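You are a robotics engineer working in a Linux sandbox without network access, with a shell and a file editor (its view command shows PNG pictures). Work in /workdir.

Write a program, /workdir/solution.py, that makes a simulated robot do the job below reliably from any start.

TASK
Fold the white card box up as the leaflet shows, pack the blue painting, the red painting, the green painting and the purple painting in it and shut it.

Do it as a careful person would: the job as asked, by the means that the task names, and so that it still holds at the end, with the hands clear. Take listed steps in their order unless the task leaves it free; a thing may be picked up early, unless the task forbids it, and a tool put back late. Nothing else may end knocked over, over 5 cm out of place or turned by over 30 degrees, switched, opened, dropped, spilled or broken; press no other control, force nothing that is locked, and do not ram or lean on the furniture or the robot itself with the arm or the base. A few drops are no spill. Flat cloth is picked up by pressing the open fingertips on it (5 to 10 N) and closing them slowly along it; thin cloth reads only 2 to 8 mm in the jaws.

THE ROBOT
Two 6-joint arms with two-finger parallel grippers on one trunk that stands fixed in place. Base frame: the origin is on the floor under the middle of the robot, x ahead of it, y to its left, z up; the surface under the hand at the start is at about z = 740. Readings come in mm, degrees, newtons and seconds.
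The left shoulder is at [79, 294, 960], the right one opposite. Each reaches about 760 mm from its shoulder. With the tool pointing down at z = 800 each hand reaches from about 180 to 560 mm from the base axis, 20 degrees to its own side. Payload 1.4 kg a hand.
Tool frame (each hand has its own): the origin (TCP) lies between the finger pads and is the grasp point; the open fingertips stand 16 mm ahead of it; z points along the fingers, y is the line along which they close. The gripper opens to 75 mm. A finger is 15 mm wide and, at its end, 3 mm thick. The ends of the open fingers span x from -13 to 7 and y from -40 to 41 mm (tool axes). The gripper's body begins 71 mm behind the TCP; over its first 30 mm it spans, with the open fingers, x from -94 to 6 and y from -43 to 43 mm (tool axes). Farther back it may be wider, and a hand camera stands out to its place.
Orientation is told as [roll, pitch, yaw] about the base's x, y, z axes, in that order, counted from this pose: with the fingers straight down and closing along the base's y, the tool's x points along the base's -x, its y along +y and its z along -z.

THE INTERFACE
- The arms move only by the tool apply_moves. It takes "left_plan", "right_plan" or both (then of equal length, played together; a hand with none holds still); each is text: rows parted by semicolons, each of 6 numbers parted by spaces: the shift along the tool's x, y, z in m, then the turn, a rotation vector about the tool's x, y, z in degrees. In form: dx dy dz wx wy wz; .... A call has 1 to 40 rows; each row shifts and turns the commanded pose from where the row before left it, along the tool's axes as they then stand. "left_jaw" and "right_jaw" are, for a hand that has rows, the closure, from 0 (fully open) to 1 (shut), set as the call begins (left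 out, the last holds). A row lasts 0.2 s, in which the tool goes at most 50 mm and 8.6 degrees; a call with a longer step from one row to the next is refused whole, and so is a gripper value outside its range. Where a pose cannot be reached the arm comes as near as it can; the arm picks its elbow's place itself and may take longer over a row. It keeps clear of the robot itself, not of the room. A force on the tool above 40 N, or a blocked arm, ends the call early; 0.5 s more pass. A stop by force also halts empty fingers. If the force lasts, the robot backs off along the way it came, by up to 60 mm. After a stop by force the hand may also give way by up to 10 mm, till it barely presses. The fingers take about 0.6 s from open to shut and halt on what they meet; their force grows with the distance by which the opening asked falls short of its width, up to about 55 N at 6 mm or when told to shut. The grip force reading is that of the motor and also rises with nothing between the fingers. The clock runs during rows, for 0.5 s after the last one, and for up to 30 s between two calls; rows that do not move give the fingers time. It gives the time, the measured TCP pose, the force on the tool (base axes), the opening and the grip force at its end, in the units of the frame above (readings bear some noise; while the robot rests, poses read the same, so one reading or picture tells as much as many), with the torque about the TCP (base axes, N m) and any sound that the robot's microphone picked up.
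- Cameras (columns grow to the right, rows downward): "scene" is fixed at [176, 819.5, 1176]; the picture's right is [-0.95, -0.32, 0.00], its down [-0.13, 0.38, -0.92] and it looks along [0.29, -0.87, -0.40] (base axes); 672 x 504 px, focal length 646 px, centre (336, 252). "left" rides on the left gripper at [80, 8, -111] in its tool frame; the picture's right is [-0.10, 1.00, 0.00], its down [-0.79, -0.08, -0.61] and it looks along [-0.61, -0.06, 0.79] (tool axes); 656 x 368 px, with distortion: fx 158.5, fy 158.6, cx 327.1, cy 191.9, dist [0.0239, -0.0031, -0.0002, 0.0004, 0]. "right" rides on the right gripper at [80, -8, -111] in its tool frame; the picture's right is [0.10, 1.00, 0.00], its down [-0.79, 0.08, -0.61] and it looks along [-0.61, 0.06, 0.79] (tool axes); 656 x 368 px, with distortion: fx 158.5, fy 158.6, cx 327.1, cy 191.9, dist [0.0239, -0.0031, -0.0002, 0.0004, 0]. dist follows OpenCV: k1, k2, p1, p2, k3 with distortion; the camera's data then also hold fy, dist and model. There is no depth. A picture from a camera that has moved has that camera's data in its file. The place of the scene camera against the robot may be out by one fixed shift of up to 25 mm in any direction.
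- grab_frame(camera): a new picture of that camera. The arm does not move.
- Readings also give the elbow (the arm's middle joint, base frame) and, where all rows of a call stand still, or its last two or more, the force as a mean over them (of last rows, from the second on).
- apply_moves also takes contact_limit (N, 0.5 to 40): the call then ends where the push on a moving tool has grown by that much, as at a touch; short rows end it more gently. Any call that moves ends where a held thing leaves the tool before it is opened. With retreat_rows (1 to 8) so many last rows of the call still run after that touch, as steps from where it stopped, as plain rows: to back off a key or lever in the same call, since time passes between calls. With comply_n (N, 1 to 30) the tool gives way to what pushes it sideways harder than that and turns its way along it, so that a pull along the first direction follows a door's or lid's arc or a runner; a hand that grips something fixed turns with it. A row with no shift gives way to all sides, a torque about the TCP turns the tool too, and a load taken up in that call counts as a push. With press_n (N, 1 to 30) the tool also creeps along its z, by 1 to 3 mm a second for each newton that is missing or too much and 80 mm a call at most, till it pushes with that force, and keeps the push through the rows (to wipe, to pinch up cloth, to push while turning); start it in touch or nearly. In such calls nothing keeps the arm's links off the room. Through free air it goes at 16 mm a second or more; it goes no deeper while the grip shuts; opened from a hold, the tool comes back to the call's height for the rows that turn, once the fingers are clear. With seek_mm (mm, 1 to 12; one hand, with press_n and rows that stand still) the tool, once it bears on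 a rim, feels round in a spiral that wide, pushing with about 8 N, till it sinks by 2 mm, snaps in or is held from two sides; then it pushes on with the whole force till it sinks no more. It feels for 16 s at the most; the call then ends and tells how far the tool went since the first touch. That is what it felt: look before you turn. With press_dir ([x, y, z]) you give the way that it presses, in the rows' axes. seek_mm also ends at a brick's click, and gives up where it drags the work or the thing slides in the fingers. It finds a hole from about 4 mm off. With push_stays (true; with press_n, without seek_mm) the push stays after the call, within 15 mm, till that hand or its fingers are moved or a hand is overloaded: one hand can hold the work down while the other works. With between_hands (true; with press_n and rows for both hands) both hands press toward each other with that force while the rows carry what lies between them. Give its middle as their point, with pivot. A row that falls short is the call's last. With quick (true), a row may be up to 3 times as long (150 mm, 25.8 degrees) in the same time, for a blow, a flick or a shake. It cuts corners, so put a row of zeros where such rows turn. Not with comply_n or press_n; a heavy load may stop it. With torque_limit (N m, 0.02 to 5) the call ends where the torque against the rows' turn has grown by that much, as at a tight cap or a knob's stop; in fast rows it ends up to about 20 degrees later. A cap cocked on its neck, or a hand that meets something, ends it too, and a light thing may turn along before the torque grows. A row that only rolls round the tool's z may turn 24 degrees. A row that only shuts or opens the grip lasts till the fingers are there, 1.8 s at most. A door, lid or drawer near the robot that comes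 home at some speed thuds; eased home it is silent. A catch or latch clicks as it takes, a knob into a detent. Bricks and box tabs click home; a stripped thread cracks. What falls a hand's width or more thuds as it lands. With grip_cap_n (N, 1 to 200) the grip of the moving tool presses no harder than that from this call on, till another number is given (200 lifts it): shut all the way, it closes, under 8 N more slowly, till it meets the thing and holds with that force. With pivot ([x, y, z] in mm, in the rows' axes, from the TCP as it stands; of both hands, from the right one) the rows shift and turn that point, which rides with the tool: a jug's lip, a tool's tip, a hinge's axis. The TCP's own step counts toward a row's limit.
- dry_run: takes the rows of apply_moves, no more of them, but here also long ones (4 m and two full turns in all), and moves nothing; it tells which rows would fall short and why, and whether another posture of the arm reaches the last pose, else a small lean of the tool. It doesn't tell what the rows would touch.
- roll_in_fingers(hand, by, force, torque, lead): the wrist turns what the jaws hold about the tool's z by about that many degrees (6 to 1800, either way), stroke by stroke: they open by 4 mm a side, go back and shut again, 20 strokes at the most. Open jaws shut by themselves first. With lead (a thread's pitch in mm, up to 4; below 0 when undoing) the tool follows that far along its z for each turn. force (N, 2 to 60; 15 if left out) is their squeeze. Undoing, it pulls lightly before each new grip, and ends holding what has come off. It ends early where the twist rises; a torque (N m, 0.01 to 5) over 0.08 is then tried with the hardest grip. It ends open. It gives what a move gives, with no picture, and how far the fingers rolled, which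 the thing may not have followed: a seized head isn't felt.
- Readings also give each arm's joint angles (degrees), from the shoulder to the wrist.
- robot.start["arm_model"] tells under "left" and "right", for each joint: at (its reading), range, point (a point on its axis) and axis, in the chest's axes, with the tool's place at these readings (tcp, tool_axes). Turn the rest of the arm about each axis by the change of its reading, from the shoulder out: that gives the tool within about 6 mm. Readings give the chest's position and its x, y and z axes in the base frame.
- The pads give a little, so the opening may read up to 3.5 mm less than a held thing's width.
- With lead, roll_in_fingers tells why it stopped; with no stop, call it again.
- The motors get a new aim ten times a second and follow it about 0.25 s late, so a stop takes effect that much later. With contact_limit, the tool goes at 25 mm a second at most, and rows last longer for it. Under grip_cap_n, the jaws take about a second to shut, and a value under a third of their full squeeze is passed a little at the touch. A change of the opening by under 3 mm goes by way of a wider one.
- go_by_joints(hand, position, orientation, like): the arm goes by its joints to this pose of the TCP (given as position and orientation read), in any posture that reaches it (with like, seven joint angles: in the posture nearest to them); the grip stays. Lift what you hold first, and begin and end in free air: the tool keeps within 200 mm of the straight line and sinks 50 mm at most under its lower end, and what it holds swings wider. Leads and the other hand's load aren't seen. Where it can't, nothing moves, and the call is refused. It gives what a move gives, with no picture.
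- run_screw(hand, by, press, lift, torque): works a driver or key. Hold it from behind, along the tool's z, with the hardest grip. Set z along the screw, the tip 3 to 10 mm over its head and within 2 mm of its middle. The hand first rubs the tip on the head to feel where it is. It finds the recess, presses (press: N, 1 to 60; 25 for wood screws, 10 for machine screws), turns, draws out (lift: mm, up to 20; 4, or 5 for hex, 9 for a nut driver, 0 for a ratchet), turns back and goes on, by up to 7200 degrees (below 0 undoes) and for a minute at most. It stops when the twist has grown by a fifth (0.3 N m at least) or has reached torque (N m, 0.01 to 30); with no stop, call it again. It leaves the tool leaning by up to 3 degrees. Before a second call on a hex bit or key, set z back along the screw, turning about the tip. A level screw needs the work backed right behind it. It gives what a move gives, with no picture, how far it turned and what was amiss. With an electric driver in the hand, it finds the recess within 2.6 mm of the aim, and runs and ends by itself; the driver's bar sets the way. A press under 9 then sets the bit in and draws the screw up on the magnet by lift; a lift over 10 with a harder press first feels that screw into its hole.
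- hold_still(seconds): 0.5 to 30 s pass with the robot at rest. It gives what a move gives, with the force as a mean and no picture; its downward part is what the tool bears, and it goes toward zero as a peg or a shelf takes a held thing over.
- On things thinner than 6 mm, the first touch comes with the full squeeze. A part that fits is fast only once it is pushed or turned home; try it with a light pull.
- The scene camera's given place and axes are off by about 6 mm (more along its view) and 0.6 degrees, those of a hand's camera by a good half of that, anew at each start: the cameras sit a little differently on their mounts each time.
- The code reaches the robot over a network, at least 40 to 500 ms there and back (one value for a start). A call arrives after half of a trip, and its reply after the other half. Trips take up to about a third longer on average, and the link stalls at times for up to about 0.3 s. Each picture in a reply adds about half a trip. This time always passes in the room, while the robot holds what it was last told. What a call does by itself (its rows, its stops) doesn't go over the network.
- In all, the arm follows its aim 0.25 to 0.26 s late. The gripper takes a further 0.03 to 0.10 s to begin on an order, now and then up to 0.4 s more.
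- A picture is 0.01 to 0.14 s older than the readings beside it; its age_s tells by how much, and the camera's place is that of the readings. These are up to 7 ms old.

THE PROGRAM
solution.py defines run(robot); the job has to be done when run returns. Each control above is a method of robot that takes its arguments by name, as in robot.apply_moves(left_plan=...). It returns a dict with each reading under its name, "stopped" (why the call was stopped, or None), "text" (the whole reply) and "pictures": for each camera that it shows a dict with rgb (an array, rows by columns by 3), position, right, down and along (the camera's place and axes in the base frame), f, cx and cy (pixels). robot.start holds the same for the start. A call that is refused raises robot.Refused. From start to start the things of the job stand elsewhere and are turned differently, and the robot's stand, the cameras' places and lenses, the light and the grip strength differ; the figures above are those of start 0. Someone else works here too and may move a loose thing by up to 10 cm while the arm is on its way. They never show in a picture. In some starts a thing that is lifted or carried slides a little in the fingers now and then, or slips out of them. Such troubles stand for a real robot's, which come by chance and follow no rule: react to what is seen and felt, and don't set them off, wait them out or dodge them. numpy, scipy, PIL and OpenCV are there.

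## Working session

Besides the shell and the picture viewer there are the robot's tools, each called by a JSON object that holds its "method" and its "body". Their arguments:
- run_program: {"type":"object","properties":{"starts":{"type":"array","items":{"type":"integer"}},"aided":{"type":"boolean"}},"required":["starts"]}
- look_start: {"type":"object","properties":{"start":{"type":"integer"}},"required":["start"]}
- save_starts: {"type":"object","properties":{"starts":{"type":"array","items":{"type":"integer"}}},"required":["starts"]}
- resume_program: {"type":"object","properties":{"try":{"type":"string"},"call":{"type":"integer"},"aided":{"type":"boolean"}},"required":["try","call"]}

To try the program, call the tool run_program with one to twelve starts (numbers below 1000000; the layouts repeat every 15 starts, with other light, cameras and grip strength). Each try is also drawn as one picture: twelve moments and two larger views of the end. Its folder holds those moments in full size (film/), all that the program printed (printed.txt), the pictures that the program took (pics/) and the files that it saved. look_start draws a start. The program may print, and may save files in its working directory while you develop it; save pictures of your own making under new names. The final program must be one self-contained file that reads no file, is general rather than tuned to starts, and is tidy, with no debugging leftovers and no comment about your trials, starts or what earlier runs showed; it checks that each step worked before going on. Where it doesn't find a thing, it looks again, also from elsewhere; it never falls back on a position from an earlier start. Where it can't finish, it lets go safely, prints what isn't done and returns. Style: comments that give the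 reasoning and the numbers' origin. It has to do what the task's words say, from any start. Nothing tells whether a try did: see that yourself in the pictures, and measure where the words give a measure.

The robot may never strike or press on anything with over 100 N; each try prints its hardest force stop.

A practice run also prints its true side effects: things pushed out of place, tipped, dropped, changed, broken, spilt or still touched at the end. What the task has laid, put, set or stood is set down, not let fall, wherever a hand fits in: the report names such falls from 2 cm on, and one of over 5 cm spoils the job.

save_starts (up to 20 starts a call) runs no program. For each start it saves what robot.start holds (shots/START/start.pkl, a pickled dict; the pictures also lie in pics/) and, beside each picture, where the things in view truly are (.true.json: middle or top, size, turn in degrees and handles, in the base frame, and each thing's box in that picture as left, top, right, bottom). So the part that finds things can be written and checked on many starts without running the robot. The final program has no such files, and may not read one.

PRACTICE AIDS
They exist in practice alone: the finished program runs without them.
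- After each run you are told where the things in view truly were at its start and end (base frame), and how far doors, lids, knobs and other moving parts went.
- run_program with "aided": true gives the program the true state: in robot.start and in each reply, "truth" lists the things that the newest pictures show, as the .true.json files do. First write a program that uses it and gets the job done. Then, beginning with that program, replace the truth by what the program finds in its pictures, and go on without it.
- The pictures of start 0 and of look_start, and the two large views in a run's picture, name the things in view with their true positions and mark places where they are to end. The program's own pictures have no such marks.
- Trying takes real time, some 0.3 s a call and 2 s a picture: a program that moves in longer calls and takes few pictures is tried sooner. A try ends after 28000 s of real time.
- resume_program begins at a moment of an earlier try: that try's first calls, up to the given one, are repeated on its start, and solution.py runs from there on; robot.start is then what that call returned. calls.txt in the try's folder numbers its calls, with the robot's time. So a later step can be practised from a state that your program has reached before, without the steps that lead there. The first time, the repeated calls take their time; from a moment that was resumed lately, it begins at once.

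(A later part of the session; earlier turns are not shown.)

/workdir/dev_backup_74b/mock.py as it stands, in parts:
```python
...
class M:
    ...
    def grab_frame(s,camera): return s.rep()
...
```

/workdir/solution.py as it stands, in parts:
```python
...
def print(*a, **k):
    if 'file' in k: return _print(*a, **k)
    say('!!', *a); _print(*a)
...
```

```bash
cd /workdir/dev && cat p_bench.py p_dev.py
```

```text
# ------------------------------------------------------------------------------------------------------------- what is where

# Places (x, y, turn, pitch) from which the two hands between them see all of the bench that they reach.
LOOKOUTS = [{hand: tool([x, -y * SIGN[hand], TABLE + 150], turn * SIGN[hand], pitch) for hand in HANDS} for x, y, turn, pitch
            in ((350, 270, 0, 0), (540, 250, 0, 15), (430, 110, 20, 5), (480, 370, -15, 10), (300, 200, 0, -15))]
# Three different views of the box from above (ahead of it, aside, turn).
OVERVIEWS = [(-10, 90, 35), (60, 110, 80), (-70, 130, 10)]
BOTH_OPEN = dict.fromkeys(HANDS, OPEN)


class Bench:
    """What is known of the box and the paintings, and the looks that keep it true.

    `B` is the box's pose and `angles` are its creases. `unsure` lists groups of creases that were worked since they were last
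    seen; `hidden` ones are locked in the front wall, and `cracked` ones are bent by too little for the pictures to tell.
    `held` is the hand that holds the card down, with its pose and push. `tries` counts the goes at each piece of work.
    `clicked` tells whether the front wall's tabs were heard, and `bend` how far its inner part is bent at rest, as felt.
    """

    def __init__(self, robot):
        self.rig, self.held, self.tries = Rig(robot), None, collections.Counter()
        self.B, self.angles, self.unsure, self.hidden, self.cracked = None, dict.fromkeys(CREASES, 0.0), [], (), set()
        self.clicked, self.bend = False, 46.0
        self.paintings, self.packed = {}, []

    def calibrate(self):
        """Finds the flat blank, from where the hands are or else from the lookouts, and measures the arms against it."""
        for lookout in (None, *LOOKOUTS):
            if lookout:
                self.rig.travel(lookout)
            view, C, support = max(((view, *find_blank(view)) for view in map(self.rig.look, HANDS)), key=lambda seen: seen[2])
            if support:
                self.B = survey(self.rig, level_pose(view.pose, C))
                return
        raise Trouble('the flat box is not to be seen')

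    def travel(self, goals, jaws=None):
        self.rig.travel(goals, jaws, self.standing())

    def expect(self, **angles):
        """Notes where the work in hand should leave these creases; the next look tells where it has."""
        self.angles.update(angles)
        self.unsure.append(tuple(angles))
        self.tries.update(list(angles))
        self.cracked -= set(angles)

    def gapes(self, name):
        """Whether a fingertip fits under the panel's edge."""
        return name in self.cracked or self.angles[name] > 10

    def look(self):
        """Finds the box and its unsure creases, from where the hands are or else from above. Tells whether the hands stayed."""
        found = False
        for k, overview in enumerate((None, *OVERVIEWS)):
            if overview:
                self.look_down(*overview)
            fit = track([self.rig.look(hand) for hand in HANDS], self.B, self.angles, self.unsure, self.hidden)
            # Even a true fit misses some edges, where white lies before white or in shadow.
            if fit.found > 50 and fit.share > 0.6 - 0.04 * k and fit.doubt < 2.5:
                known = {name: fit.angles[name] for name in CREASES if fit.shows(name, self.angles[name])}
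                self.B, self.angles, found = fit.B, {**self.angles, **known}, True
                self.unsure = list(filter(None, (tuple(name for name in group if name not in known) for group in self.unsure)))
                if not self.unsure:
                    break
        if not found:
            raise Trouble('the box is not to be seen')
        self.unsure = []
        return k == 0

    def look_down(self, ahead, aside, turn):
        """Brings both cameras over the floor and the unsure panels, just above the highest card."""
        if self.held:
            self.let_go()
        rims = dict(zip(NAMES, outlines(placed(self.B, self.angles))))
        middle = np.mean([rims[name].mean(0) for name in ['floor'] + [group[0] for group in self.unsure]], 0)
        height = max(TABLE + 115, max(P[:, 2].max() for P in rims.values()) + 30)
        goals = {}
        for hand in HANDS:
            G = tool([middle[0] + ahead, middle[1] - aside * SIGN[hand], height], turn * SIGN[hand], 5)
            goals[hand] = self.rig.reachable(hand, G, goals.get(other(hand)))
        self.travel(goals, BOTH_OPEN)

    def approach(self, goals, jaws):
        """Flies to poses that were planned for the box, and makes sure from there that it is still where it was."""
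        planned = self.B
        self.travel(goals, jaws)
        stayed = self.look()
        # The fingertips come down 9 mm from an edge; half of that is left for the arms' own error.
        if gone(planned, self.B, 150) > 4.5:
            raise Moved
        if not stayed:
            self.travel(goals, jaws)

    def under(self, P):
        """The height of what a painting at P lies on: the bench, the tray's floor or a packed painting."""
        if (np.abs(ap(inv(self.B), P[:3, 3])[:2]) > [90, 68]).any():
            return TABLE
        below = [Q for Q in map(self.paintings.get, self.packed) if gone(P, Q, 0) < PAINTING[0] / 2]
        return max([TABLE + CARD] + [Q[2, 3] + PAINTING[2] for Q in below])

    def notice(self, colours, least=0.5):
        """Notes those of these paintings that the hands' cameras see well."""
        views = [self.rig.look(hand) for hand in HANDS]
        for colour in colours:
            quality, P, view = max(((*find_painting(view, colour), view) for view in views), key=lambda seen: seen[0])
            if quality > 0.2 and self.under(P) > TABLE:
                quality, P = find_painting(view, colour, self.under(P), P[:2, 3], (60, 60))
            if quality > least:
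                self.paintings[colour] = P

    def seek(self, colour):
        """A painting's pose. If it is missing, it is looked for from here and from each lookout, the second time less strictly."""
        for least, lookout in itertools.product((0.5, 0.3), (None, *LOOKOUTS)):
            if colour in self.paintings:
                break
            if lookout:
                self.travel(lookout, BOTH_OPEN)
            self.notice(set(HUES) - set(self.paintings) if least > 0.4 else [colour], least)
        if colour not in self.paintings:
            raise Trouble('the %s painting is not to be seen' % colour)
        return self.paintings[colour]

    def crease(self, name, along=0.0):
        """The frame under a crease, `along` from its middle: x points out over the panel as if it lay flat, and z up."""
        parent, point, axis = PANELS[name][:3]
        flat = tf(np.array([np.cross(Z, axis), -axis, Z]).T, np.array([*point, 0]) + np.abs(axis) * along)
        return self.B @ frames(self.angles)[parent] @ flat

    def spots(self, frame, across, along):
        """A grid of places in a crease's frame, in the floor's coordinates."""
        return [ap(inv(self.B) @ frame, [u, v, 0])[:2] for u in across for v in along]

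    def standing(self, coming=(), names=NAMES):
        """Those of these panels that stand up, now or at one of the `coming` sets of angles, in the form that hand_room takes."""
        out = {}
        for change in ({}, *coming):
            for name, F in frames({**self.angles, **change}).items():
                points = RIMS[NAMES.index(name)]
                if name in names and ap(F, points)[:, 2].max() > 16:
                    out[name, F.tobytes()] = (inv(self.B @ F), points.min(0), points.max(0))
        return list(out.values())

    def let_go(self):
        """Lifts the hand that holds the card down: the load first, so that the tip doesn't drag the box."""
        holder, T, push = self.held
        self.held = None
        self.rig.move({holder: [(T, 0.1 * push), shifted(T, 8 * Z), shifted(T, 20 * Z)]}, mm=5)
        self.rig.move({holder: shifted(T, 70 * Z)}, mm=15)

    def back_off(self):
        """Takes the load off the hands, opens what they may grip and draws them out, along their fingers if they can."""
        self.held = None
        poses = {hand: self.rig[hand].pose for hand in HANDS}
        with contextlib.suppress(Trouble):
            self.rig.move(poses, {hand: min(OPEN, self.rig[hand].width + 14) for hand in HANDS}, rest=1, grip_cap_n=200)
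        poses = {hand: self.rig.reachable(hand, shifted(T, 12 * Z), room=0) for hand, T in poses.items()}
        with contextlib.suppress(Trouble):
            self.rig.move(poses, mm=6)
        for hand, T in poses.items():
            rise = np.clip(TABLE + 120 - T[2, 3], 0, 70)
            ways = [self.rig.reachable(hand, shifted(T, rise * way)) for way in (-T[:3, 2], Z, Z + 0.5 * X)]
            with contextlib.suppress(Trouble):
                self.rig.move({hand: max(ways, key=lambda G: min(self.rig[hand].room(G), 2))})


class Packer(Bench):
    """The handling of the paintings, which are gripped across their width."""

    def grasp(self, P, target):
        """The hand, and its poses for taking a painting from P and leaving it at the target; it leans only if it has to."""
        hand, lid = 'left' if P[1, 3] + target[1, 3] > 0 else 'right', self.standing(names=COVER)

        def best_way_round(T, pitch, roll):
            # The lowest corner of a fingertip stays 3 mm above what the painting lies on.
            height = 3 + 6 * np.sin(np.radians(abs(pitch))) + 25 * np.sin(np.radians(abs(roll)))
            ways = [T @ tool([0, 0, height], flip, pitch, roll) for flip in (0, 180)]
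            return max(((min(self.rig[hand].room(shifted(G, h * Z)) for h in (0, 50)), G) for G in ways), key=lambda way: way[0])

        def option(pitch, roll):
            (a, G), (b, end) = (best_way_round(T, pitch, roll) for T in (P, target))
            clear = min(hand_room(shifted(T, h * Z), 62, lid) for T in (G, end) for h in (0, 50))
            return min(a, b, 6) + 0.3 * min(clear, 18) - 0.08 * abs(pitch) - 0.5 * abs(roll), G, end
        options = (option(pitch, roll) for pitch in range(-30, 41, 5) for roll in range(-12, 13, 4))
        return (hand, *max(options, key=lambda way: way[0])[1:])

    def sight(self, hand, colour, P, within):
        """Looks for a painting near P, and notes its pose the same way round as P. Right at P, less proof will do."""
        quality, seen = find_painting(self.rig.look(hand), colour, P[2, 3], P[:2, 3], (within, within))
        if seen is None or quality < (0.12 if gone(P, seen, 0) < 12 else 0.33):
            raise Trouble('the %s painting is not where it was' % colour)
        self.paintings[colour] = seen if abs(wrap(yaw_of(seen) - yaw_of(P))) < 90 else slid(seen, (0, 0, 180))
        return self.paintings[colour]

    def draw_near(self, hand, colour, P):
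        """Slides a painting that lies too far out for a level grip toward the arm, under shut fingertips that lean outward."""
        top, way, lean = PAINTING[2] * Z, 80 * X, 40
        s = station(self.rig[hand], flat_pose(*P[:2, 3], heading(arm_base(hand) - P[:3, 3])), 0, [(top + 55 * Z, lean)])
        self.travel({hand: s.pose(top + 55 * Z, lean), other(hand): PARK[other(hand)]}, {hand: 0})
        if gone(P, self.sight(hand, colour, P, 150), 0) > 10:
            raise Moved
        del self.paintings[colour]
        self.rig.move({hand: [s.at(top + 4 * Z, lean), s.at(top, lean, -6 * Z)]}, mm=6)
        self.rig.move({hand: s.at(top + way, lean, 2.5 * X - 6 * Z)}, mm=6, rest=1)
        self.rig.move({hand: [s.at(top + way, lean), s.at(top + way + 55 * Z, lean)]})
        self.sight(hand, colour, shifted(P, s.frame[:3, :3] @ way), 150)

    def shift_painting(self, colour, target):
        """Takes a painting to the target. It counts as lost from when the hand sets out until it is seen again."""
        P = self.seek(colour)
        del self.paintings[colour]
        hand, G, end = self.grasp(P, target)
        if P[0, 3] > 550 and min(self.rig[hand].room(shifted(G, h * Z)) for h in (0, 55)) < 0:
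            self.draw_near(hand, colour, P)
            return
        boxed = P[2, 3] > TABLE + 1
        self.travel({hand: shifted(G, 55 * Z), other(hand): PARK[other(hand)]}, {hand: 62 if boxed else 72})
        seen = self.sight(hand, colour, P, 150)
        if gone(P, seen, 40) > 20:
            raise Moved
        G = seen @ inv(P) @ G
        self.rig.move({hand: shifted(G, 20 * Z)})
        self.rig.settle(hand, 1.5)
        self.rig.move({hand: G}, mm=6)
        del self.paintings[colour]

        # As it may slip, it flies just high enough to pass the other paintings, and rises only to cross the tray's 45 mm wall.
        low, high = (shifted(G, Z * (TABLE + height - P[2, 3])) for height in (27, 53))
        beside, above = (shifted(end, Z * (TABLE + height - target[2, 3])) for height in (27, 53))
        if boxed:
            way = [high, above]
        elif target[2, 3] < TABLE + 1:
            way = [low, beside]
        else:
            x, x_from = (ap(inv(self.B), T[:3, 3])[0] for T in (target, P))
            out = self.B[:3, 0] * (150 * np.sign(x_from) - x)
            way = [low, shifted(beside, out), shifted(above, out), above]
        try:
            self.rig.grip(hand, G, 25, PAINTING[1])
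            for go, T in zip((self.rig.move, self.rig.fly, self.rig.move, self.rig.move), way):
                self.check_grip(hand, colour)
                go({hand: T})
            self.check_grip(hand, colour)
            self.set_down(hand, end)
        except Trouble:
            # A painting that is still held is put back, so that opening the hand won't drop it.
            if self.has_painting(hand):
                self.rig.fly({hand: way[0]}, over=high[2, 3])
                self.set_down(hand, G)
            raise
        self.sight(hand, colour, target, 70)

    def has_painting(self, hand):
        """The pads give, so the opening reads about 3 mm less than a held thing's width."""
        return abs(self.rig[hand].width + 3 - PAINTING[1]) < 5

    def check_grip(self, hand, colour):
        if not self.has_painting(hand):
            raise Trouble('the %s painting is not in the fingers' % colour)

    def set_down(self, hand, G):
        """Lowers the held thing until it bears, and opens no wider than the tray allows."""
        self.rig.move({hand: [shifted(G, 4 * Z), (G, -2 * Z)]}, mm=6)
        self.rig.move({hand: G}, {hand: 60}, rest=1, grip_cap_n=200)
        self.rig.move({hand: shifted(G, 55 * Z)}, mm=12)


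import pickle, os, re, time, glob, traceback
np.set_printoptions(precision=1, suppress=True, linewidth=250)
LOG = open('log.txt', 'w')
DEV = {'truth': {}, 'calls': 0, 'tag': '', 'job': None, 'fresh': [], 'last': {}, 't': 0}
def say(*a):
    print(re.sub(r'\[ +', '[', re.sub(r' +', ' ', ' '.join(str(round(x, 2) if isinstance(x, float) else x) for x in a))), file=LOG, flush=True)
_print = print
def print(*a, **k):
    if 'file' in k: return _print(*a, **k)
    say('!!', *a); _print(*a)
class Spy:
    def __init__(s, robot):
        s.r = robot; s.start = robot.start; s.Refused = robot.Refused; s.keep(robot.start)
    def keep(s, r):
        for t in r.get('truth', []) or []: DEV['truth'][t['name'].replace('white card box ', '')] = t
        DEV['fresh'] = [t['name'].replace('white card box ', '') for t in r.get('truth', []) or []]
        if 'left_position' in r: DEV['last'] = r; DEV['t'] = r['time_s']
    def __getattr__(s, k):
        def f(**kw):
            r = getattr(s.r, k)(**kw); DEV['calls'] += 1; s.keep(r)
            if k == 'grab_frame': DEV['pic'] = r['pictures'][kw['camera']]
            return r
        return f
TRUE_NAME = {'front wall': 'front', 'wall top': 'top', 'inner wall': 'inner', 'back wall': 'back', 'lid': 'lid', 'lid flap': 'flap'}
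for _s, _t in (('left', 'L'), ('right', 'R')):
    TRUE_NAME.update({_s + ' side': 'side' + _t, _s + ' front ear': 'ear' + _t, _s + ' back ear': 'heel' + _t, _s + ' lid wing': 'wing' + _t})
def true_angles():
    return {TRUE_NAME[k]: t['now'] for k, t in DEV['truth'].items() if 'now' in t and k in TRUE_NAME}
def true_box():
    b = DEV['truth']['white card box']; return tf(rot(Z, b['yaw']), [*b['centre'][:2], TABLE])
def truth_line():
    if 'white card box' not in DEV['truth']: return ''
    seen, out = DEV.setdefault('shown', {}), []
    for k, v in true_angles().items():
        if abs(seen.get(k, 0) - v) >= 0.9: seen[k] = v; out.append('%s=%.0f' % (k, v))
    for k, b in DEV['truth'].items():
        if k == 'white card box' or 'painting' in k:
            v = np.r_[b['centre'], b['yaw'], b['tilt']]
            if np.abs(v - seen.get(k, 0)).max() > (1.9 if k[0] == 'w' else 4): seen[k] = v; out.append('%s(%.0f %.0f %.0f y%.0f t%.0f)' % (k.split()[-1 if k[0] == 'w' else 0], *v))
    return ' '.join(out)
def wrap_method(cls, name):
    def deco(f):
        old = getattr(cls, name); setattr(cls, name, lambda self, *a, **k: f(old, self, *a, **k))
    return deco
r0 = lambda v: np.round(v).astype(int)
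def clearance(rig, qs):
    cmd = {h: q + rig[h].effort(q, p) / STIFFNESS for h, (q, p) in qs.items()}; qs = {h: v[0] for h, v in qs.items()}
    cam = min(ap(forward(h, qs[h])[0], [(105, 0, -108), (-94, 43, -71), (-94, -43, -71)])[:, 2].min() for h in HANDS) - TABLE
    return min(apart(qs), apart(cmd)), cam, min(trunk_room(h, Q[h]) for h in HANDS for Q in (qs, cmd)), min((np.minimum(Q[h] - LIMITS[:, 0], LIMITS[:, 1] - Q[h])).min() for h in HANDS for Q in (qs, cmd)), min(Q[h][2] - 28.8 for h in HANDS for Q in (qs, cmd))
@wrap_method(Rig, 'play')
def _(old, rig, plans, jaws=None, **o):
    job = DEV['job']
    if DEV.get('mock'):
        n = max(len(p) for p in plans.values())
        g = np.min([clearance(rig, {h: plans[h][min(i, len(plans[h]) - 1)] if h in plans else (rig[h].aim, rig[h].push) for h in HANDS}) for i in list(range(0, n, 2)) + [n - 1]], 0)
        M = DEV.setdefault('min', {}); M[DEV['tag']] = np.minimum(g, M.get(DEV['tag'], 999))
        if g[0] < 12 or g[3] < 2 or g[2] < 10: say('   CLOSE', g, DEV['tag'], [f.name + ':%d' % f.lineno for f in traceback.extract_stack()[-6:-2]])
    try: return old(rig, plans, jaws, **o)
    finally:
        Bi = inv(job.B if job.B is not None else np.eye(4)); R = Bi[:3, :3]
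        say('#%d' % DEV['calls'], DEV['tag'], *['%s%s e%s F%s w%.0f' % (h[0], r0(ap(Bi, rig[h].pose[:3, 3])), r0(R @ (rig[h].pose[:3, 3] - rig[h].goal[:3, 3])), r0(R @ rig[h].force), rig[h].width) for h in plans if not (job.held and job.held[0] == h and len(plans) > 1)], truth_line())
        extra = [l for l in DEV['last']['text'].split('\n') if l and not l.startswith(('stops so far', 'time_s', 'left_', 'right_', 'left joints', 'right joints', 'chest'))]
        if extra: say('   TEXT #%d' % DEV['calls'], str(extra)[:260])
@wrap_method(Rig, 'look')
def _(old, rig, hand):
    view, job = old(rig, hand), DEV['job']
    if not DEV.get('mock'):
        pic = {k: v for k, v in DEV['pic'].items() if k != 'rgb'}; pic['png'] = cv2.imencode('.png', np.asarray(DEV['pic']['rgb']))[1]
        pickle.dump(dict(pic=pic, cam=hand, pose=view.pose, tint=view.tint, tag=DEV['tag'], truth=dict(DEV['truth']), ang=true_angles(), B=job.B, est=dict(job.angles), unsure=list(job.unsure), hidden=job.hidden,
                         links=rig[hand].links, tips={h: rig[h].pose for h in HANDS}, widths={h: rig[h].width for h in HANDS}), open('snap_%03d.pkl' % DEV['calls'], 'wb'))
        line = truth_line()
        if line: say('#%d pic' % DEV['calls'], line)
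    return view
_track, _solve, _find_painting = track, solve_arms, find_painting
def track(views, B, angles, unsure=(), fixed=()):
    t = time.process_time(); fit = _track(views, B, angles, unsure, fixed); T = true_angles()
    err = '' if 'white card box' not in DEV['truth'] else 'err %s %.1f' % (fit.B[:2, 3] - true_box()[:2, 3], wrap(yaw_of(fit.B) - yaw_of(true_box())))
    say('#%d LOOK %d %.2f d%.1f %.1fs move %.1f' % (DEV['calls'], fit.found, fit.share, fit.doubt, time.process_time() - t, gone(B, fit.B, 150)), err,
        *['%s%s=%.0f(%s)' % (n, '' if fit.shows(n, angles[n]) else '?', fit.angles[n], '%.0f' % T[n] if n in T else '') for n in CREASES if any(n in g for g in unsure) or (n in T and abs(T[n] - fit.angles[n]) > 6) or (not T and abs(fit.angles[n] - angles[n]) > 3)])
    return fit
def solve_arms(rig, B, sightings):
    B, misses = _solve(rig, B, sightings)
    if len(sightings) > 12: say('CAL', len(sightings), misses, B[:2, 3], yaw_of(B))
    return B, misses
def find_painting(view, colour, *a):
    q, P = _find_painting(view, colour, *a); t = DEV['truth'].get(colour + ' painting')
    if q > 0.3 or a: say('#%d PAINT %s %.2f' % (DEV['calls'], colour, q), '' if P is None else '%s %.0f' % (r0(P[:3, 3]), yaw_of(P)), '' if t is None or P is None else 'err %s %.0f' % (P[:2, 3] - t['centre'][:2], wrap(2 * (yaw_of(P) - t['yaw'])) / 2))
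    return q, P
@wrap_method(Folder, 'stance')
def _(old, job, hand, poses, busy, force, coming):
    T = old(job, hand, poses, busy, force, coming); L = inv(job.B) @ T
    say('   hold', hand, r0(L[:3, 3]), 'axis', np.round(10 * L[:3, 2]), 'x', np.round(10 * L[:3, 0]), 'walls %.0f hardest %.0f room %.0f' % (hand_room(T, 0, job.standing(coming)), job.rig[hand].hardest(T), job.rig[hand].room(T)))
    return T
def save_state():
    os.makedirs('st', exist_ok=True); job = DEV['job']
    pickle.dump(dict(arms={h: job.rig[h].__dict__ for h in HANDS}, truth=DEV['truth'], step=DEV.get('step'), job={k: v for k, v in job.__dict__.items() if k != 'rig'}), open('st/%d.pkl' % DEV['calls'], 'wb'))
for _n in 'calibrate crack fold tuck carry drag heave crease_roll roll_front reseat_front raise_back shut shift_painting draw_near recover'.split():
    @wrap_method(Job, _n)
    def _(old, job, *a, _n=_n, **k):
        if _n != 'recover' and not DEV.get('depth'): save_state()
        DEV['tag'] = _n + (':' + a[0] if a and isinstance(a[0], str) else '') + (':%d,%d,%d' % (*a[0][:2, 3], yaw_of(a[0])) if _n in ('carry', 'drag') else '')
        say('== #%d t%.0f cpu%.0f' % (DEV['calls'], DEV['t'], time.process_time()), DEV['tag']); DEV['tag'] = DEV['tag'][:12] if not DEV.get('mock') else DEV['tag']; DEV['depth'] = DEV.get('depth', 0) + 1
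        seen = DEV.setdefault('seen', collections.Counter()); seen[DEV.get('step'), DEV['tag']] += 1; DEV['count'] = DEV.get('count', 0) + 1
        if not DEV.get('mock') and DEV['depth'] == 1 and (seen[DEV.get('step'), DEV['tag']] > DEV.get('most', 4) + 4 * (_n in ('recover', 'shift_painting')) or DEV['count'] > DEV.get('skills', 999)): say('HALT'); raise Halt
        try: return old(job, *a, **k)
        except Moved: say('   MOVED'); raise
        finally: DEV['depth'] -= 1
@wrap_method(Job, '__init__')
def _(old, job, robot):
    DEV['job'] = job
    if not DEV.get('resume'): return old(job, robot)
    q = {h: inverse(h, read_pose(robot.start, h))[0] for h in HANDS}
    states = [(f, pickle.load(open(f, 'rb'))) for r in DEV['resume'] for f in glob.glob('/workdir/runs/%03d_*/st/*.pkl' % r)]
    f, d = min(states, key=lambda s: sum(np.abs(s[1]['arms'][h]['q'] - q[h]).sum() for h in HANDS))
    say('RESUME', f, sum(np.abs(d['arms'][h]['q'] - q[h]).sum() for h in HANDS))
    Rig.__init__ = lambda *a: None; old(job, robot)
    rig = job.rig = Rig.__new__(Rig); rig.robot = robot; rig.heard = ''; rig.arms = {}
    for h in HANDS: rig.arms[h] = Arm.__new__(Arm); rig.arms[h].__dict__.update(d['arms'][h])
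    job.__dict__.update(d['job']); DEV['truth'] = {**d['truth'], **DEV['truth']}; DEV['calls'] = int(os.path.basename(f)[:-4]); DEV['skip'] = d['step']
class Halt(Exception): pass
START = int(re.findall(r'\d+', os.getcwd())[-1])
for _n in ('pinch_front', 'seat_front'):
    @wrap_method(Job, _n)
    def _(old, job, *a, _n=_n):
        if START in DEV.get(_n, ()): DEV[_n] = (); raise Trouble('INJECTED')
        return old(job, *a)
@wrap_method(Job, 'tuck_flap')
def _(old, job, rear, fore):
    if START in DEV.get('tuck_flap', ()): DEV['tuck_flap'] = (); raise Trouble('INJECTED')
    return old(job, rear, fore)
@wrap_method(Job, 'finish')
def _(old, job, step, goes):
    if DEV.get('skip') not in (None, step.__name__): return
    DEV['skip'], DEV['step'] = None, step.__name__
    old(job, step, goes); say('== DONE', step.__name__, '#%d' % DEV['calls'])
    if DEV.get('until') == step.__name__ or DEV.get('untils', {}).get(START) == step.__name__: raise Halt
_run = run
def run(robot):
    try: _run(Spy(robot))
    except Halt: pass
    except Exception: say(traceback.format_exc()); raise
    say('END t%.0f cpu%.0f' % (DEV['t'], time.process_time()), {k: round(v) for k, v in true_angles().items()})
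```

```bash
cd /workdir/runs/074_start48 && ls | head; cat printed.txt | head -40; sed -n 335,400p calls.txt | cut -c1-220; cat /tmp/cam.py; cat /tmp/c.py
```

```text
calls.txt
film
film.png
pics
printed.txt
solution.py
Not done: roll the front wall over; fold the wings up; fold the flap up; crease the back wall; pack the paintings; shut the box (it did not work in 21 goes).
335 637.1 s apply_moves
336 638.8 s apply_moves
337 638.9 s grab_frame
338 639.1 s grab_frame
339 647.2 s apply_moves
340 647.3 s grab_frame
341 647.6 s grab_frame
342 649.8 s apply_moves
343 652.3 s apply_moves
344 654.3 s apply_moves
345 655.8 s apply_moves
346 658.0 s apply_moves
347 660.5 s apply_moves
348 663.0 s apply_moves
349 664.5 s apply_moves
350 666.2 s apply_moves
351 670.9 s apply_moves
352 675.0 s apply_moves
353 675.1 s grab_frame
354 675.4 s grab_frame
355 678.2 s apply_moves
356 680.1 s apply_moves
357 683.8 s apply_moves
358 686.0 s apply_moves
359 688.1 s apply_moves
360 689.7 s apply_moves
361 691.2 s apply_moves
362 692.6 s apply_moves
363 693.8 s apply_moves
364 696.5 s apply_moves
365 698.3 s apply_moves
366 700.9 s apply_moves
367 702.8 s apply_moves
368 704.6 s apply_moves
369 707.7 s apply_moves
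370 710.8 s apply_moves
371 713.9 s apply_moves
372 716.9 s apply_moves
373 720.0 s apply_moves
374 723.1 s apply_moves
375 726.2 s apply_moves
376 729.4 s apply_moves
377 732.4 s apply_moves
378 734.5 s apply_moves
379 735.7 s apply_moves
380 737.8 s apply_moves
381 742.1 s apply_moves
382 746.0 s apply_moves
383 749.2 s apply_moves
384 750.7 s apply_moves
385 750.9 s grab_frame
386 751.1 s grab_frame
387 756.3 s apply_moves
388 757.2 s go_by_joints
389 762.4 s apply_moves
390 763.5 s go_by_joints
391 763.8 s grab_frame
392 764.0 s grab_frame
393 770.3 s apply_moves
394 773.1 s apply_moves
395 777.4 s apply_moves
396 777.6 s grab_frame
397 777.8 s grab_frame
398 782.4 s apply_moves
399 782.6 s grab_frame
400 782.8 s grab_frame
import sys,glob,json,numpy as np
d=sys.argv[1]; a,b=int(sys.argv[2]),int(sys.argv[3])
for f in sorted(glob.glob('/workdir/runs/%s/pics/*.json'%d),key=lambda f:int(f.split('/')[-1].split('_')[0])):
    n=int(f.split('/')[-1].split('_')[0])
    if a<=n<=b and 'true' not in f:
        j=json.load(open(f)); R=np.array([j['right'],j['down'],j['along']]).T
        s=1 if 'left' in f else -1
        C=np.array([[-0.10*s,1,0],[-0.79,-0.08*s,-0.61],[-0.61,-0.06*s,0.79]]).T
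        T=R@np.linalg.inv(C); p=np.array(j['position'])-T@[80,8*s,-111]+16*T[:,2]
        print(f.split('/')[-1][:-5],np.round(p),'z',np.round(T[:,2],2),'x',np.round(T[:,0],2))
# c.py cols scale dir n n n ... : program pictures by number
import sys,glob,cv2,numpy as np
cols,sc,d=int(sys.argv[1]),float(sys.argv[2]),sys.argv[3]; ims=[]
for n in sys.argv[4:]:
    f=glob.glob('/workdir/runs/%s/pics/%03d_*.png'%(d,int(n)))[0]
    im=cv2.resize(cv2.imread(f),None,fx=sc,fy=sc,interpolation=cv2.INTER_CUBIC); cv2.putText(im,f.split('/')[-1][:-4],(5,18),0,0.6,(0,255,255),2); ims.append(im)
ims+=[ims[0]*0]*(-len(ims)%cols)
cv2.imwrite('/tmp/a.png',np.vstack([np.hstack(ims[i:i+cols]) for i in range(0,len(ims),cols)]))
```

```bash
cd /workdir/dev && cat p_see.py | sed -n 1,330p
```

```text
# ------------------------------------------------------------------------------------------------------------------- the box

# The card's thickness. Its creases hinge in its middle plane.
CARD = 3.0


def blank():
    """name: (parent, a point on the crease, the axis that folds it up, outline, which of the outline's edges are cut).

    The sizes are measured from pictures of the flat blank. The box's frame lies in the middle of its floor, with x to the
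    right as seen from the front and y toward the lid. The front rolls over into a double wall (front, top, inner) round the
    sides' front ears; the back ears are called heels here. The lid has a wing at each side and a flap at its end.
    """
    def both(half):
        return half + [(-x, y) for x, y in half[::-1]]
    tabbed = [(32, -160.3), (35, -163.2), (66.5, -163.2), (69, -160.3), (86, -160.3), (89, -118.7)]
    panels = {
        'floor': (None, None, None, both([(91.5, -69), (91.5, 69)]), '0000'),
        'front': ('floor', (0, -69), -X, both([(93.2, -112.2), (93.2, -75), (91.5, -69)]), '100010'),
        'top': ('front', (0, -112.2), -X, both([(89, -118.7), (89, -112.2)]), '0000'),
        'inner': ('top', (0, -118.7), -X, both(tabbed), '010110110101'),
        'back': ('floor', (0, 69), X, both([(91.5, 69), (91.5, 112.3)]), '1010'),
        'lid': ('back', (0, 112.3), X, both([(87, 112.3), (87, 240)]), '0000'),
        'flap': ('lid', (0, 240), X, both([(82.5, 240), (70.6, 275.7)]), '1110'),
    }
    wing = [(87, 118.5), (94, 119.5), (98.5, 122.2), (110.4, 135.2), (122.2, 157), (122.2, 220.6), (87, 234.4)]
    right = {
        'side': ('floor', (91.5, 0), -Y, [(91.5, -65.7), (134.6, -65.7), (134.6, 65.7), (91.5, 65.7)], '0100'),
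        'ear': ('side', (0, -65.7), -X, [(94.8, -122), (122.7, -122), (132.7, -101.7), (132.7, -65.7), (94.8, -65.7)], '11101'),
        'heel': ('side', (0, 65.7), X, [(94.8, 65.7), (132.7, 65.7), (132.7, 96.4), (122.7, 116.6), (94.8, 116.6)], '01111'),
        'wing': ('lid', (87, 0), -Y, wing, '0011110'),
    }
    for name, (parent, point, axis, outline, cuts) in right.items():
        panels[name + 'R'] = (parent + 'R' * (parent == 'side'), point, axis, outline, cuts)
        panels[name + 'L'] = (parent + 'L' * (parent == 'side'), (-point[0], point[1]), axis * [1, -1, 1],
                              [(-x, y) for x, y in outline[::-1]], cuts[-2::-1] + cuts[-1])
    return panels


PANELS = blank()
NAMES = list(PANELS)
CREASES = NAMES[1:]
SIDES, WINGS, EARS, HEELS = ((name + 'R', name + 'L') for name in ('side', 'wing', 'ear', 'heel'))
COVER = ('lid', 'flap', *WINGS)
# The two holes in the floor that take the inner wall's tabs.
SLOTS = [[(x - 18.3, -64.9), (x - 18.3, -60.3), (x + 18.3, -60.3), (x + 18.3, -64.9)] for x in (50.3, -50.3)]


def edge_samples(step=5.0):
    """Points along the cut edges and the creases: panel, flat place, direction, and whether the edge is cut."""
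    rows = []
    for k, outline, cuts in [(k, *PANELS[name][3:]) for k, name in enumerate(NAMES)] + [(0, slot, '1111') for slot in SLOTS]:
        _, point, axis = PANELS[NAMES[k]][:3]
        for a, b, cut in zip(np.array(outline, float), np.roll(outline, -1, 0), cuts):
            if cut == '1' or (k and np.allclose((np.array([a, b]) - point) @ axis[1::-1], 0)):
                length = np.linalg.norm(b - a)
                n, d = max(1, int((length - 4) / step)), (b - a) / length
                rows += [(k, *(a + b) / 2 + d * step * (i - (n - 1) / 2), *d, cut == '1') for i in range(n)]
    rows = np.array(rows)
    return rows[:, 0].astype(int), rows[:, 1:3], rows[:, 3:5], rows[:, 5] > 0


def border(name):
    """A panel's convex hull as eight half planes (x, y, offset), negative inside."""
    planes = ConvexHull(PANELS[name][3]).equations
    return np.vstack([planes, np.tile([0.0, 0.0, -1.0], (8 - len(planes), 1))])


def rim(name):
    """A panel's outline, in pieces so short that the lens leaves them straight."""
    outline = np.array(PANELS[name][3], float)
    P = np.vstack([np.linspace(a, b, 1 + int(np.linalg.norm(b - a) / 20), endpoint=False)
                   for a, b in zip(outline, np.roll(outline, -1, 0))])
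    return np.c_[P, np.full(len(P), CARD / 2)]


def lineage(name):
    """The panel and all those that it hangs on."""
    return [name] + (lineage(PANELS[name][0]) if PANELS[name][0] else [])


EDGE_PANEL, EDGE_POINT, EDGE_ALONG, EDGE_CUT = edge_samples()
BORDERS, RIMS = np.array([border(name) for name in NAMES]), [rim(name) for name in NAMES]
PARENT = np.array([NAMES.index(PANELS[name][0] or name) for name in NAMES])
# MOVES[panel, crease]: whether that crease moves that panel.
MOVES = np.array([[crease in lineage(name) for crease in NAMES] for name in NAMES])


def frames(angles):
    """For each panel the move that takes its flat coordinates to its folded place in the box's frame."""
    out = {'floor': np.eye(4)}
    for name in CREASES:
        parent, point, axis = PANELS[name][:3]
        out[name] = out[parent] @ about(axis, angles.get(name, 0.0), [*point, CARD / 2])
    return out


def placed(B, angles):
    """The panels' frames for a box at B."""
    return B @ np.array(list(frames(angles).values()))


def outlines(F):
    return [ap(T, points) for T, points in zip(F, RIMS)]


def hanging_on(names):
    """Which panels these creases move."""
    return MOVES[:, [NAMES.index(name) for name in names]].any(1)


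# ------------------------------------------------------------------------------------------------------------------ pictures

# The bench's wood in neutral light, as red, green and blue. Each camera's cast is taken out by bringing the bench to this.
BENCH = np.array([1.0, 0.84, 0.61])


def level_grid(middle, half, scale, height):
    """Points on a level plane: rows run along the base's x, columns along its y."""
    u, v = (np.arange(-h, h + 1e-6, scale) for h in half)
    return np.stack(np.broadcast_arrays(middle[0] + u[:, None], middle[1] + v[None], height), -1)


class View:
    """One picture, with its lens and the best known pose of its camera.

    `tint` is the bench's colour in this camera. `hands` are the grippers' poses and gaps, which tell their black from shadow.
    Brightness is always taken against `level`, that of lit card, so that the light and the exposure don't matter.
    """

    def __init__(self, picture, tint=None, pose=None, hands=None):
        axes = np.array([picture['right'], picture['down'], picture['along']], float).T
        self.pose = tf(Rotation.from_matrix(axes).as_matrix(), picture['position']) if pose is None else pose
        self.f = np.array([picture['f'], picture.get('fy', picture['f'])], float)
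        self.centre = np.array([picture['cx'], picture['cy']], float)
        self.dist = np.array(picture.get('dist', np.zeros(5)), float)
        rgb = np.asarray(picture['rgb'], np.float32)
        self.level = float(np.percentile(rgb[..., 2], 97))
        self.black = self.robot_mask(rgb, hands)
        if tint is None:
            P = level_grid((470, 0), (210, 400), 10, TABLE)
            colours = self.sample(rgb, self.project(P), 0)[self.shows(P)]
            tint = np.median(colours / (colours[:, :1] + 1), 0)
        self.tint = tint
        self.rgb = rgb * (BENCH / tint).astype(np.float32)
        # White card differs most from wood in blue. Blue over red is 0.61 for wood and near 1 for card, also in shadow.
        self.blue = cv2.GaussianBlur(rgb[..., 2], (0, 0), 0.6)
        soft = cv2.GaussianBlur(self.rgb, (0, 0), 0.8) + 3
        self.pale = np.minimum(soft[..., 2] / soft[..., 0], 1.0)
        card = np.clip((self.pale - 0.76) / 0.1, -1, 1) * (self.black == 0) * (soft.min(2) > 0.4 * soft.max(2))
        card = cv2.resize(card.astype(np.float32), None, fx=1 / 3, fy=1 / 3, interpolation=cv2.INTER_AREA)
        # White beyond the part of the bench that the arms reach is the leaflet or the wall.
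        P = self.on_level(3 * np.indices(card.shape)[::-1].reshape(2, -1).T + 1, TABLE).reshape(*card.shape, 3)
        self.card = np.where((np.abs(P[..., 0] - 470) < 280) & (np.abs(P[..., 1]) < 480), card, np.minimum(card, 0))

    def robot_mask(self, rgb, hands):
        """The pixels that the black grippers take up, with a rim for their blur."""
        black = (rgb.max(2) < max(45, 0.36 * self.level)).astype(np.uint8)
        if hands:
            near = np.zeros_like(black)
            for P in (ap(T, part) for T, gap in hands for part in hand_parts(gap)):
                P = P[ap(inv(self.pose), P)[:, 2] > 15]
                if len(P):
                    cv2.fillConvexPoly(near, cv2.convexHull(self.project(P).astype(np.int32)), 1)
            black &= cv2.dilate(near, np.ones((13, 13), np.uint8))
        black = cv2.morphologyEx(black, cv2.MORPH_OPEN, np.ones((3, 3) if hands else (9, 9), np.uint8))
        return cv2.dilate(black, np.ones((5, 5), np.uint8))

    def project(self, P, pose=None):
        """The pixels of points, by OpenCV's lens model; points beside or behind the camera land outside the picture."""
        Pc = ap(inv(self.pose if pose is None else pose), P)
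        z = np.maximum(Pc[..., 2], np.hypot(Pc[..., 0], Pc[..., 1]) / 4 + 1e-6)
        x, y = Pc[..., 0] / z, Pc[..., 1] / z
        k1, k2, p1, p2, k3 = self.dist
        r = np.minimum(x * x + y * y, 7.0)
        g = 1 + r * (k1 + r * (k2 + r * k3))
        bent = x * g + 2 * p1 * x * y + p2 * (r + 2 * x * x), y * g + p1 * (r + 2 * y * y) + 2 * p2 * x * y
        return np.stack(bent, -1) * self.f + self.centre

    def rays(self, uv):
        K = np.array([[self.f[0], 0, self.centre[0]], [0, self.f[1], self.centre[1]], [0, 0, 1]])
        xy = cv2.undistortPoints(np.asarray(uv, float).reshape(-1, 1, 2), K, self.dist).reshape(-1, 2)
        return np.c_[xy, np.ones(len(xy))]

    def on_level(self, uv, height):
        """Where these pixels' rays meet a level plane; far away if they don't."""
        d = self.rays(uv) @ self.pose[:3, :3].T
        return self.pose[:3, 3] + d * (self.pose[2, 3] - height) / np.maximum(-d[:, 2:], 1e-3)

    @staticmethod
    def sample(image, uv, outside=np.nan):
        u, v = np.moveaxis(uv.astype(np.float32), -1, 0)
        return cv2.remap(image, u, v, cv2.INTER_LINEAR, borderMode=cv2.BORDER_CONSTANT, borderValue=(outside,) * 3)

    def shows(self, P):
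        """Whether these points are in the picture and not behind a gripper."""
        return self.sample(self.black, self.project(P), 1) == 0


def visible_edges(view, pose, F, panels):
    """The samples of these panels that a camera at `pose` should see as an edge: panel, point, pixel, outward normal, kind.

    A face that looks up or into the box is white, and ends where the light falls (kind 0). A face that looks at the bench is
    as brown as the bench: there the outline counts, which is a rise of light beyond a dark cut edge (1) or else a step either
    way (2). A crease counts where it is an outline, with both its panels on one side of the line of sight and neither seen
    nearly edge on, and as a ridge between a lit level face and an upright one.
    """
    index = np.flatnonzero(panels[EDGE_PANEL])
    k, cut, eye = EDGE_PANEL[index], EDGE_CUT[index], pose[:3, 3]
    own, parent = F[k], F[PARENT[k]]

    def in_plane(T, flat):
        return np.einsum('kij,kj->ki', T[:, :3, :2], flat)
    P = in_plane(own, EDGE_POINT[index]) + own[:, :3, 2] * CARD / 2 + own[:, :3, 3]
    flat_out = EDGE_ALONG[index, ::-1] * [1, -1]
    along, out, sight = in_plane(own, EDGE_ALONG[index]), in_plane(own, flat_out), eye - P
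    across = np.cross(along, sight)
    across /= np.linalg.norm(across, axis=1)[:, None] + 1e-9
    a, b = (across * out).sum(1), (across * in_plane(parent, flat_out)).sum(1)
    across *= np.sign(a)[:, None]
    side = np.sign((sight * own[:, :3, 2]).sum(1))
    face = own[:, :3, 2] * side[:, None]
    kind = np.where(cut & (face[:, 2] > -0.35 * side), 0, np.where(cut & ((sight * out).sum(1) > 0), 1, 2))
    up, parent_up = own[:, 2, 2], parent[:, 2, 2]
    ridge = ~cut & (a * b > 0) & (side < 0) & (np.abs(up - parent_up) > 0.6) & (np.minimum(up, parent_up) < -0.6)

    # What is seen is not the card's middle plane but the corner of it that makes the step.
    corner = np.where(ridge[:, None], -0.85 * (own[:, :3, 2] + parent[:, :3, 2]), across)
    P = P + CARD / 2 * np.where(cut[:, None], face * np.where(kind == 1, -1, 1)[:, None], corner)
    keep = np.where(cut, np.abs(a) > 0.08, ((a * b < 0) | ridge) & (np.abs(a) > 0.25 * (P[:, 2] < TABLE + 6)))
    keep &= view.shows(ap(view.pose @ inv(pose), P)[None])[0]
    k, cut, P, along, across, kind = (values[keep] for values in (k, cut, P, along, across, kind))

    # A sample is hidden if its line of sight passes through another panel.
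    Q, e = ((points[None] - F[:, None, :3, 3]) @ F[:, :3, :3] - CARD / 2 * Z for points in (P, eye[None]))
    t = Q[..., 2] / (Q[..., 2] - e[..., 2] + 1e-9)
    hit = Q[..., :2] + t[..., None] * (e - Q)[..., :2]
    covered = (t > 0) & (t < 1) & ((hit @ BORDERS[..., :2].transpose(0, 2, 1) + BORDERS[:, None, :, 2]).max(2) < 1.0)
    covered[k, np.arange(len(k))] = False
    covered[PARENT[k], np.arange(len(k))] &= cut
    free = ~covered.any(0)

    uv, ahead, aside = view.project(np.array([P, P + 0.1 * along, P + 0.1 * across])[:, free], pose)
    normal = (ahead - uv)[:, ::-1] * [1, -1]
    normal *= (np.sign(((aside - uv) * normal).sum(1)) / (np.linalg.norm(normal, axis=1) + 1e-12))[:, None]
    return k[free], P[free], uv, normal, kind[free]


def edge_steps(view, uv, normal, kind, reach):
    """How much the picture looks like an edge of that kind, at half-pixel offsets out to `reach` across each sample.

    The step is taken over two pixels, the cameras' blur, and averaged along the edge against their grain.
    """
    s = np.arange(-reach - 1, reach + 1.01, 0.5)
    points, along = uv[:, None] + s[None, :, None] * normal[:, None], normal[:, None, ::-1] * [1, -1]
    blue, pale = (sum(view.sample(image, points + d * along) for d in (-2, 0, 2)) / 3 for image in (view.blue, view.pale))
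    blue[view.sample(view.black, points, 1) > 0] = np.nan
    fall = (blue[:, :-4] - blue[:, 4:]) / (np.maximum(blue[:, :-4], blue[:, 4:]) + 0.25 * view.level)
    fade = 0.4 * np.maximum(pale[:, :-4] - pale[:, 4:], 0)
    # In front of other card, a white face may also end with a rise of light.
    white = np.clip((pale[:, :-4] - 0.66) / 0.12, 0, 1) * (np.maximum(fall, -0.6 * fall * (pale[:, 4:] > 0.78)) + fade)
    return s[2:-2], np.nan_to_num(np.choose(kind[:, None], [white, -fall, np.abs(fall) + fade]))


def cover(view, F):
    """How much more card than bench is seen where the box would show white faces, in patches of 5 x 5 pixels."""
    mask, eye, rims = np.zeros(view.card.shape, np.uint8), view.pose[:3, 3], outlines(F)
    corners = np.round((view.project(np.vstack(rims)) - 1) / 3 * 8).astype(np.int32)
    polygons = np.split(corners, np.cumsum([len(P) for P in rims])[:-1])
    side = np.sign(((eye - F[:, :3, 3]) * F[:, :3, 2]).sum(1))
    # The flat panels are painted first, then the standing ones from far to near.
    for k in np.argsort([(P[:, 2].max() > TABLE + 12) * 1000 - np.linalg.norm(P.mean(0) - eye) for P in rims]):
        cv2.fillPoly(mask, [polygons[k]], int(side[k] * (F[k, 2, 2] + 0.35) > 0), shift=3)
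    return float(view.card[mask > 0].sum()) * 9 / 25


def agreement(views, cameras, F, panels, reach):
    """The edge samples of these panels that the pictures bear out, less those that they don't, plus a share of `cover`."""
    total = 0.0
    for view, pose in zip(views, cameras):
        uv, normal, kind = visible_edges(view, pose, F, panels)[2:]
        total += 0.3 * cover(view, F)
        if len(uv):
            total += (np.clip(edge_steps(view, uv, normal, kind, reach)[1].max(1) / 0.16, 0, 1) - 0.55).sum()
    return total


class Fit:
    """The box's place, its creases and the cameras' poses, drawn to the edges in some pictures by robust least squares.

    `box` (mm, degrees), `creases` (name: degrees) and `camera` (degrees, mm) give how far each may be off; the default for the
    cameras is what the calibrated arms are good for. Panels that hang on a crease in `skip` are left out. The edges are
    looked for within each of `reaches` (pixels) in turn. Afterwards `hits` and `samples` count each panel's edge samples that
    were found and looked for, `spread` tells how well each crease is known, and `doubt` (mm) how well the box's place.
    """

    def __init__(self, views, B, angles, creases, box=(8, 3), camera=(0.25, 0.8), skip=(), reaches=(10, 6, 3, 2, 2)):
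        prior = np.r_[box[0], box[0], box[1], [creases.get(name, 0) for name in CREASES], np.tile(np.repeat(camera, 3), len(views))]
        prior = np.diag(1 / (prior ** 2 + 1e-6))
        panels, x, H = ~hanging_on(skip), np.zeros(len(prior)), prior
        for reach in (*reaches, None):
            self.B, self.angles = slid(B, x), {name: angles.get(name, 0.0) + d for name, d in zip(CREASES, x[3:])}
            self.cameras = [nudge(view.pose, d) for view, d in zip(views, x[3 + len(CREASES):].reshape(-1, 6))]
            k, miss, J = map(np.concatenate, zip(*(self.measure(views, i, panels, reach or 2) for i in range(len(views)))))
            found, step = np.isfinite(miss), np.zeros(len(x))
            for _ in range(6 if reach else 0):
                # An edge is good to about 0.9 pixels; one that is off by much of the reach is some other edge.
                w = 1 / (1 + ((miss + J @ step)[found] / (reach / 4)) ** 2) ** 2 / 0.9 ** 2
                H = J[found].T @ (J[found] * w[:, None]) + prior
                step = -np.linalg.solve(H, J[found].T @ (w * miss[found]) + prior @ x)
            x = x + step
        self.hits, self.samples = (dict(zip(NAMES, np.bincount(some, minlength=len(NAMES)))) for some in (k[np.abs(miss) < 1], k))
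        spread = np.sqrt(np.diag(np.linalg.inv(H)))
        self.spread, self.doubt = dict(zip(CREASES, spread[3:])), max(spread[0], spread[1], 2 * spread[2])
        self.found = sum(self.hits.values())
        self.missed, self.share = len(k) - self.found, self.found / (len(k) + 1e-9)

    def shows(self, name, expected):
        """Whether the edges that hang on this crease were found and tell its angle. Fewer will do if they say what was expected."""
        hits, samples = (sum(counts[panel] for panel in NAMES if name in lineage(panel)) for counts in (self.hits, self.samples))
        share = 0.35 if abs(self.angles[name] - expected) < 4.5 else 0.55
        return hits >= 4 and hits > share * samples and self.spread[name] < 2.7

    def measure(self, views, i, panels, reach):
        """For each sample in one picture: its panel, how many pixels it lies beyond its edge, and how each unknown moves it."""
        view, pose, F = views[i], self.cameras[i], placed(self.B, self.angles)
        k, P, uv, normal, kind = visible_edges(view, pose, F, panels)
        J = np.zeros((len(k), 3 + len(CREASES) + 6 * len(views)))
```

```bash
cd /workdir && cat > dev/probe.py <<'E'
def run(robot):
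    def show(r):
        out = []
        for t in r.get('truth', []) or []:
            n = t['name'].replace('white card box ', '')
            if 'now' in t: out.append('%s=%.1f' % (n, t['now']))
            elif n == 'white card box': out.append('box %s y%.1f t%.1f' % (t['centre'], t['yaw'], t['tilt']))
        print(', '.join(out))
    s = robot.start
    print(s['text'][:900])
    for cam in ('left', 'right', 'scene'):
        r = robot.grab_frame(camera=cam)
        if cam == 'scene': show(r)
E
cp dev/probe.py solution.py
```

```text
(no output)
```

{"method": "resume_program", "body": {"try": "074_start48", "call": 352, "aided": true}}

```text
start 48: the program ran to its end; ended at 676 s after 3 calls; force stops 0; side effects: art box is still touched; picture: runs/076_start48/film.png
truly, at the start (base frame, mm): white card box middle [447.0, 105.0, 741.0], turned -101.0 degrees; blue painting middle [394.0, 340.0, 748.0], turned -95.0 degrees; white card box inside top [449.0, 105.0, 743.0], turned -101.0 degrees; red painting middle [424.0, -153.0, 748.0], turned 87.0 degrees; green painting middle [486.0, 383.0, 748.0], turned 168.0 degrees; purple painting middle [565.0, -125.0, 748.0], turned -82.0 degrees; white card box right front ear middle [334.0, 12.0, 741.0], turned to -0.0 degrees (shut 90.0, open 0.0); gold roller middle [376.0, 679.0, 761.0], turned 37.0 degrees; white card box right side middle [426.0, -6.0, 741.0], turned to 0.0 degrees (shut 90.0, open 0.0); white card box inner wall middle [309.0, 131.0, 741.0], turned to 0.0 degrees (shut 90.0, open 0.0); white card box wall top middle [333.0, 127.0, 741.0], turned to -0.0 degrees (shut 90.0, open 0.0); white card box front wall middle [358.0, 122.0, 741.0], turned to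 -0.0 degrees (shut 90.0, open 0.0); silver roller middle [441.0, 690.0, 761.0], turned 8.0 degrees; roller rest middle [446.0, 690.0, 746.0], turned -90.0 degrees; white card box right back ear middle [514.0, -23.0, 741.0], turned to 0.0 degrees (shut 90.0, open 0.0); hand wheel middle [514.0, 690.0, 769.0], turned 180.0 degrees
truly, at the end (base frame, mm): white card box middle [377.0, -44.0, 741.0], turned 5.0 degrees; blue painting middle [335.0, 344.0, 748.0], turned 180.0 degrees; white card box inside top [377.0, -42.0, 743.0], turned 5.0 degrees; red painting middle [336.0, -344.0, 748.0], turned 0.0 degrees; purple painting middle [444.0, -346.0, 748.0], turned 0.0 degrees; white card box back wall middle [370.0, 47.0, 742.0], turned to 0.3 degrees (shut 90.0, open 0.0); white card box inner wall middle [387.0, -167.0, 777.0], turned to 1.4 degrees (shut 90.0, open 0.0); white card box left back ear middle [302.0, 17.0, 766.0], turned to 89.4 degrees (shut 90.0, open 0.0); white card box right back ear middle [441.0, 28.0, 765.0], turned to 89.1 degrees (shut 90.0, open 0.0); white card box wall top middle [386.0, -156.0, 755.0], turned to 46.8 degrees (shut 90.0, open 0.0); white card box front wall middle [384.0, -133.0, 747.0], turned to 13.9 degrees (shut 90.0, open 0.0); white card box left front ear middle [315.0, -117.0, 766.0], turned to 85.3 degrees (shut 90.0, open 0.0); white card box left side middle [283.0, -51.0, 763.0], turned to 82.4 degrees (shut 90.0, open 0.0); white card box right side middle [471.0, -36.0, 763.0], turned to 83.6 degrees (shut 90.0, open 0.0); white card box right front ear middle [450.0, -106.0, 766.0], turned to 85.4 degrees (shut 90.0, open 0.0); white card box lid middle [363.0, 132.0, 742.0], turned to -0.1 degrees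 (shut 90.0, open 0.0)
truly, parts that move: white card box right front ear turns from 90 (shut) to 0 (open) degrees: -0 at the start, -69.6 to 163.2 on the way, 85.4 at the end; white card box right side turns from 90 (shut) to 0 (open) degrees: 0 at the start, 0 to 158.6 on the way, 83.6 at the end; white card box inner wall turns from 90 (shut) to 0 (open) degrees: 0 at the start, -0.5 to 10.7 on the way, 1.4 at the end; white card box wall top turns from 90 (shut) to 0 (open) degrees: -0 at the start, -1.2 to 92.4 on the way, 46.8 at the end; white card box front wall turns from 90 (shut) to 0 (open) degrees: -0 at the start, -3.2 to 87.4 on the way, 13.9 at the end; white card box right back ear turns from 90 (shut) to 0 (open) degrees: 0 at the start, -69.6 to 165.8 on the way, 89.1 at the end; white card box left front ear turns from 90 (shut) to 0 (open) degrees: -0 at the start, -33.2 to 163 on the way, 85.3 at the end; white card box left side turns from 90 (shut) to 0 (open) degrees: 0 at the start, 0 to 148.3 on the way, 82.4 at the end
time_s: 675.0
left_position: [370.6, 19.2, 752.9]
left_orientation: [-13.8, 13.9, 54.3]
left_wrist_force: [-1.3, 2.9, 20.5]
left_torque: [-0.04, -0.17, 0.03]
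left_gripper_width: 0.0
left_finger_force: 38.7
left_joint angles: [30.4, 41.0, 0.0, 110.9, 15.2, 75.2, 88.0]
left_elbow: [227.1, 202.0, 1159.0]
right_position: [378.6, -173.0, 829.7]
right_orientation: [18.9, 2.3, 3.6]
right_wrist_force: [-1.4, 0.6, -1.0]
right_torque: [-0.01, -0.01, 0.0]
right_gripper_width: 40.5
right_finger_force: 0.1
right_joint angles: [11.6, 32.0, 0.0, 101.4, 46.1, 71.0, 8.5]
right_elbow: [216.8, -267.9, 1184.0]
left joints allow a turn about the tool's z of: [210.0, -30.0]
right joints allow a turn about the tool's z of: [110.0, -130.0]
chest position: [-0.3, -0.0, 960.0]
chest axes: [[1.0, 0.0, 0.0003], [0.0, 1.0, 0.0], [-0.0003, 0.0, 1.0]]
box [377.0, -44.0, 741.0] y5.0 t0.0, back wall=0.3, inner wall=1.4, left back ear=89.4, right back ear=89.1, wall top=46.8, front wall=13.9, left front ear=85.3, left side=82.4, right side=83.6, right front ear=85.4, lid=-0.1
```

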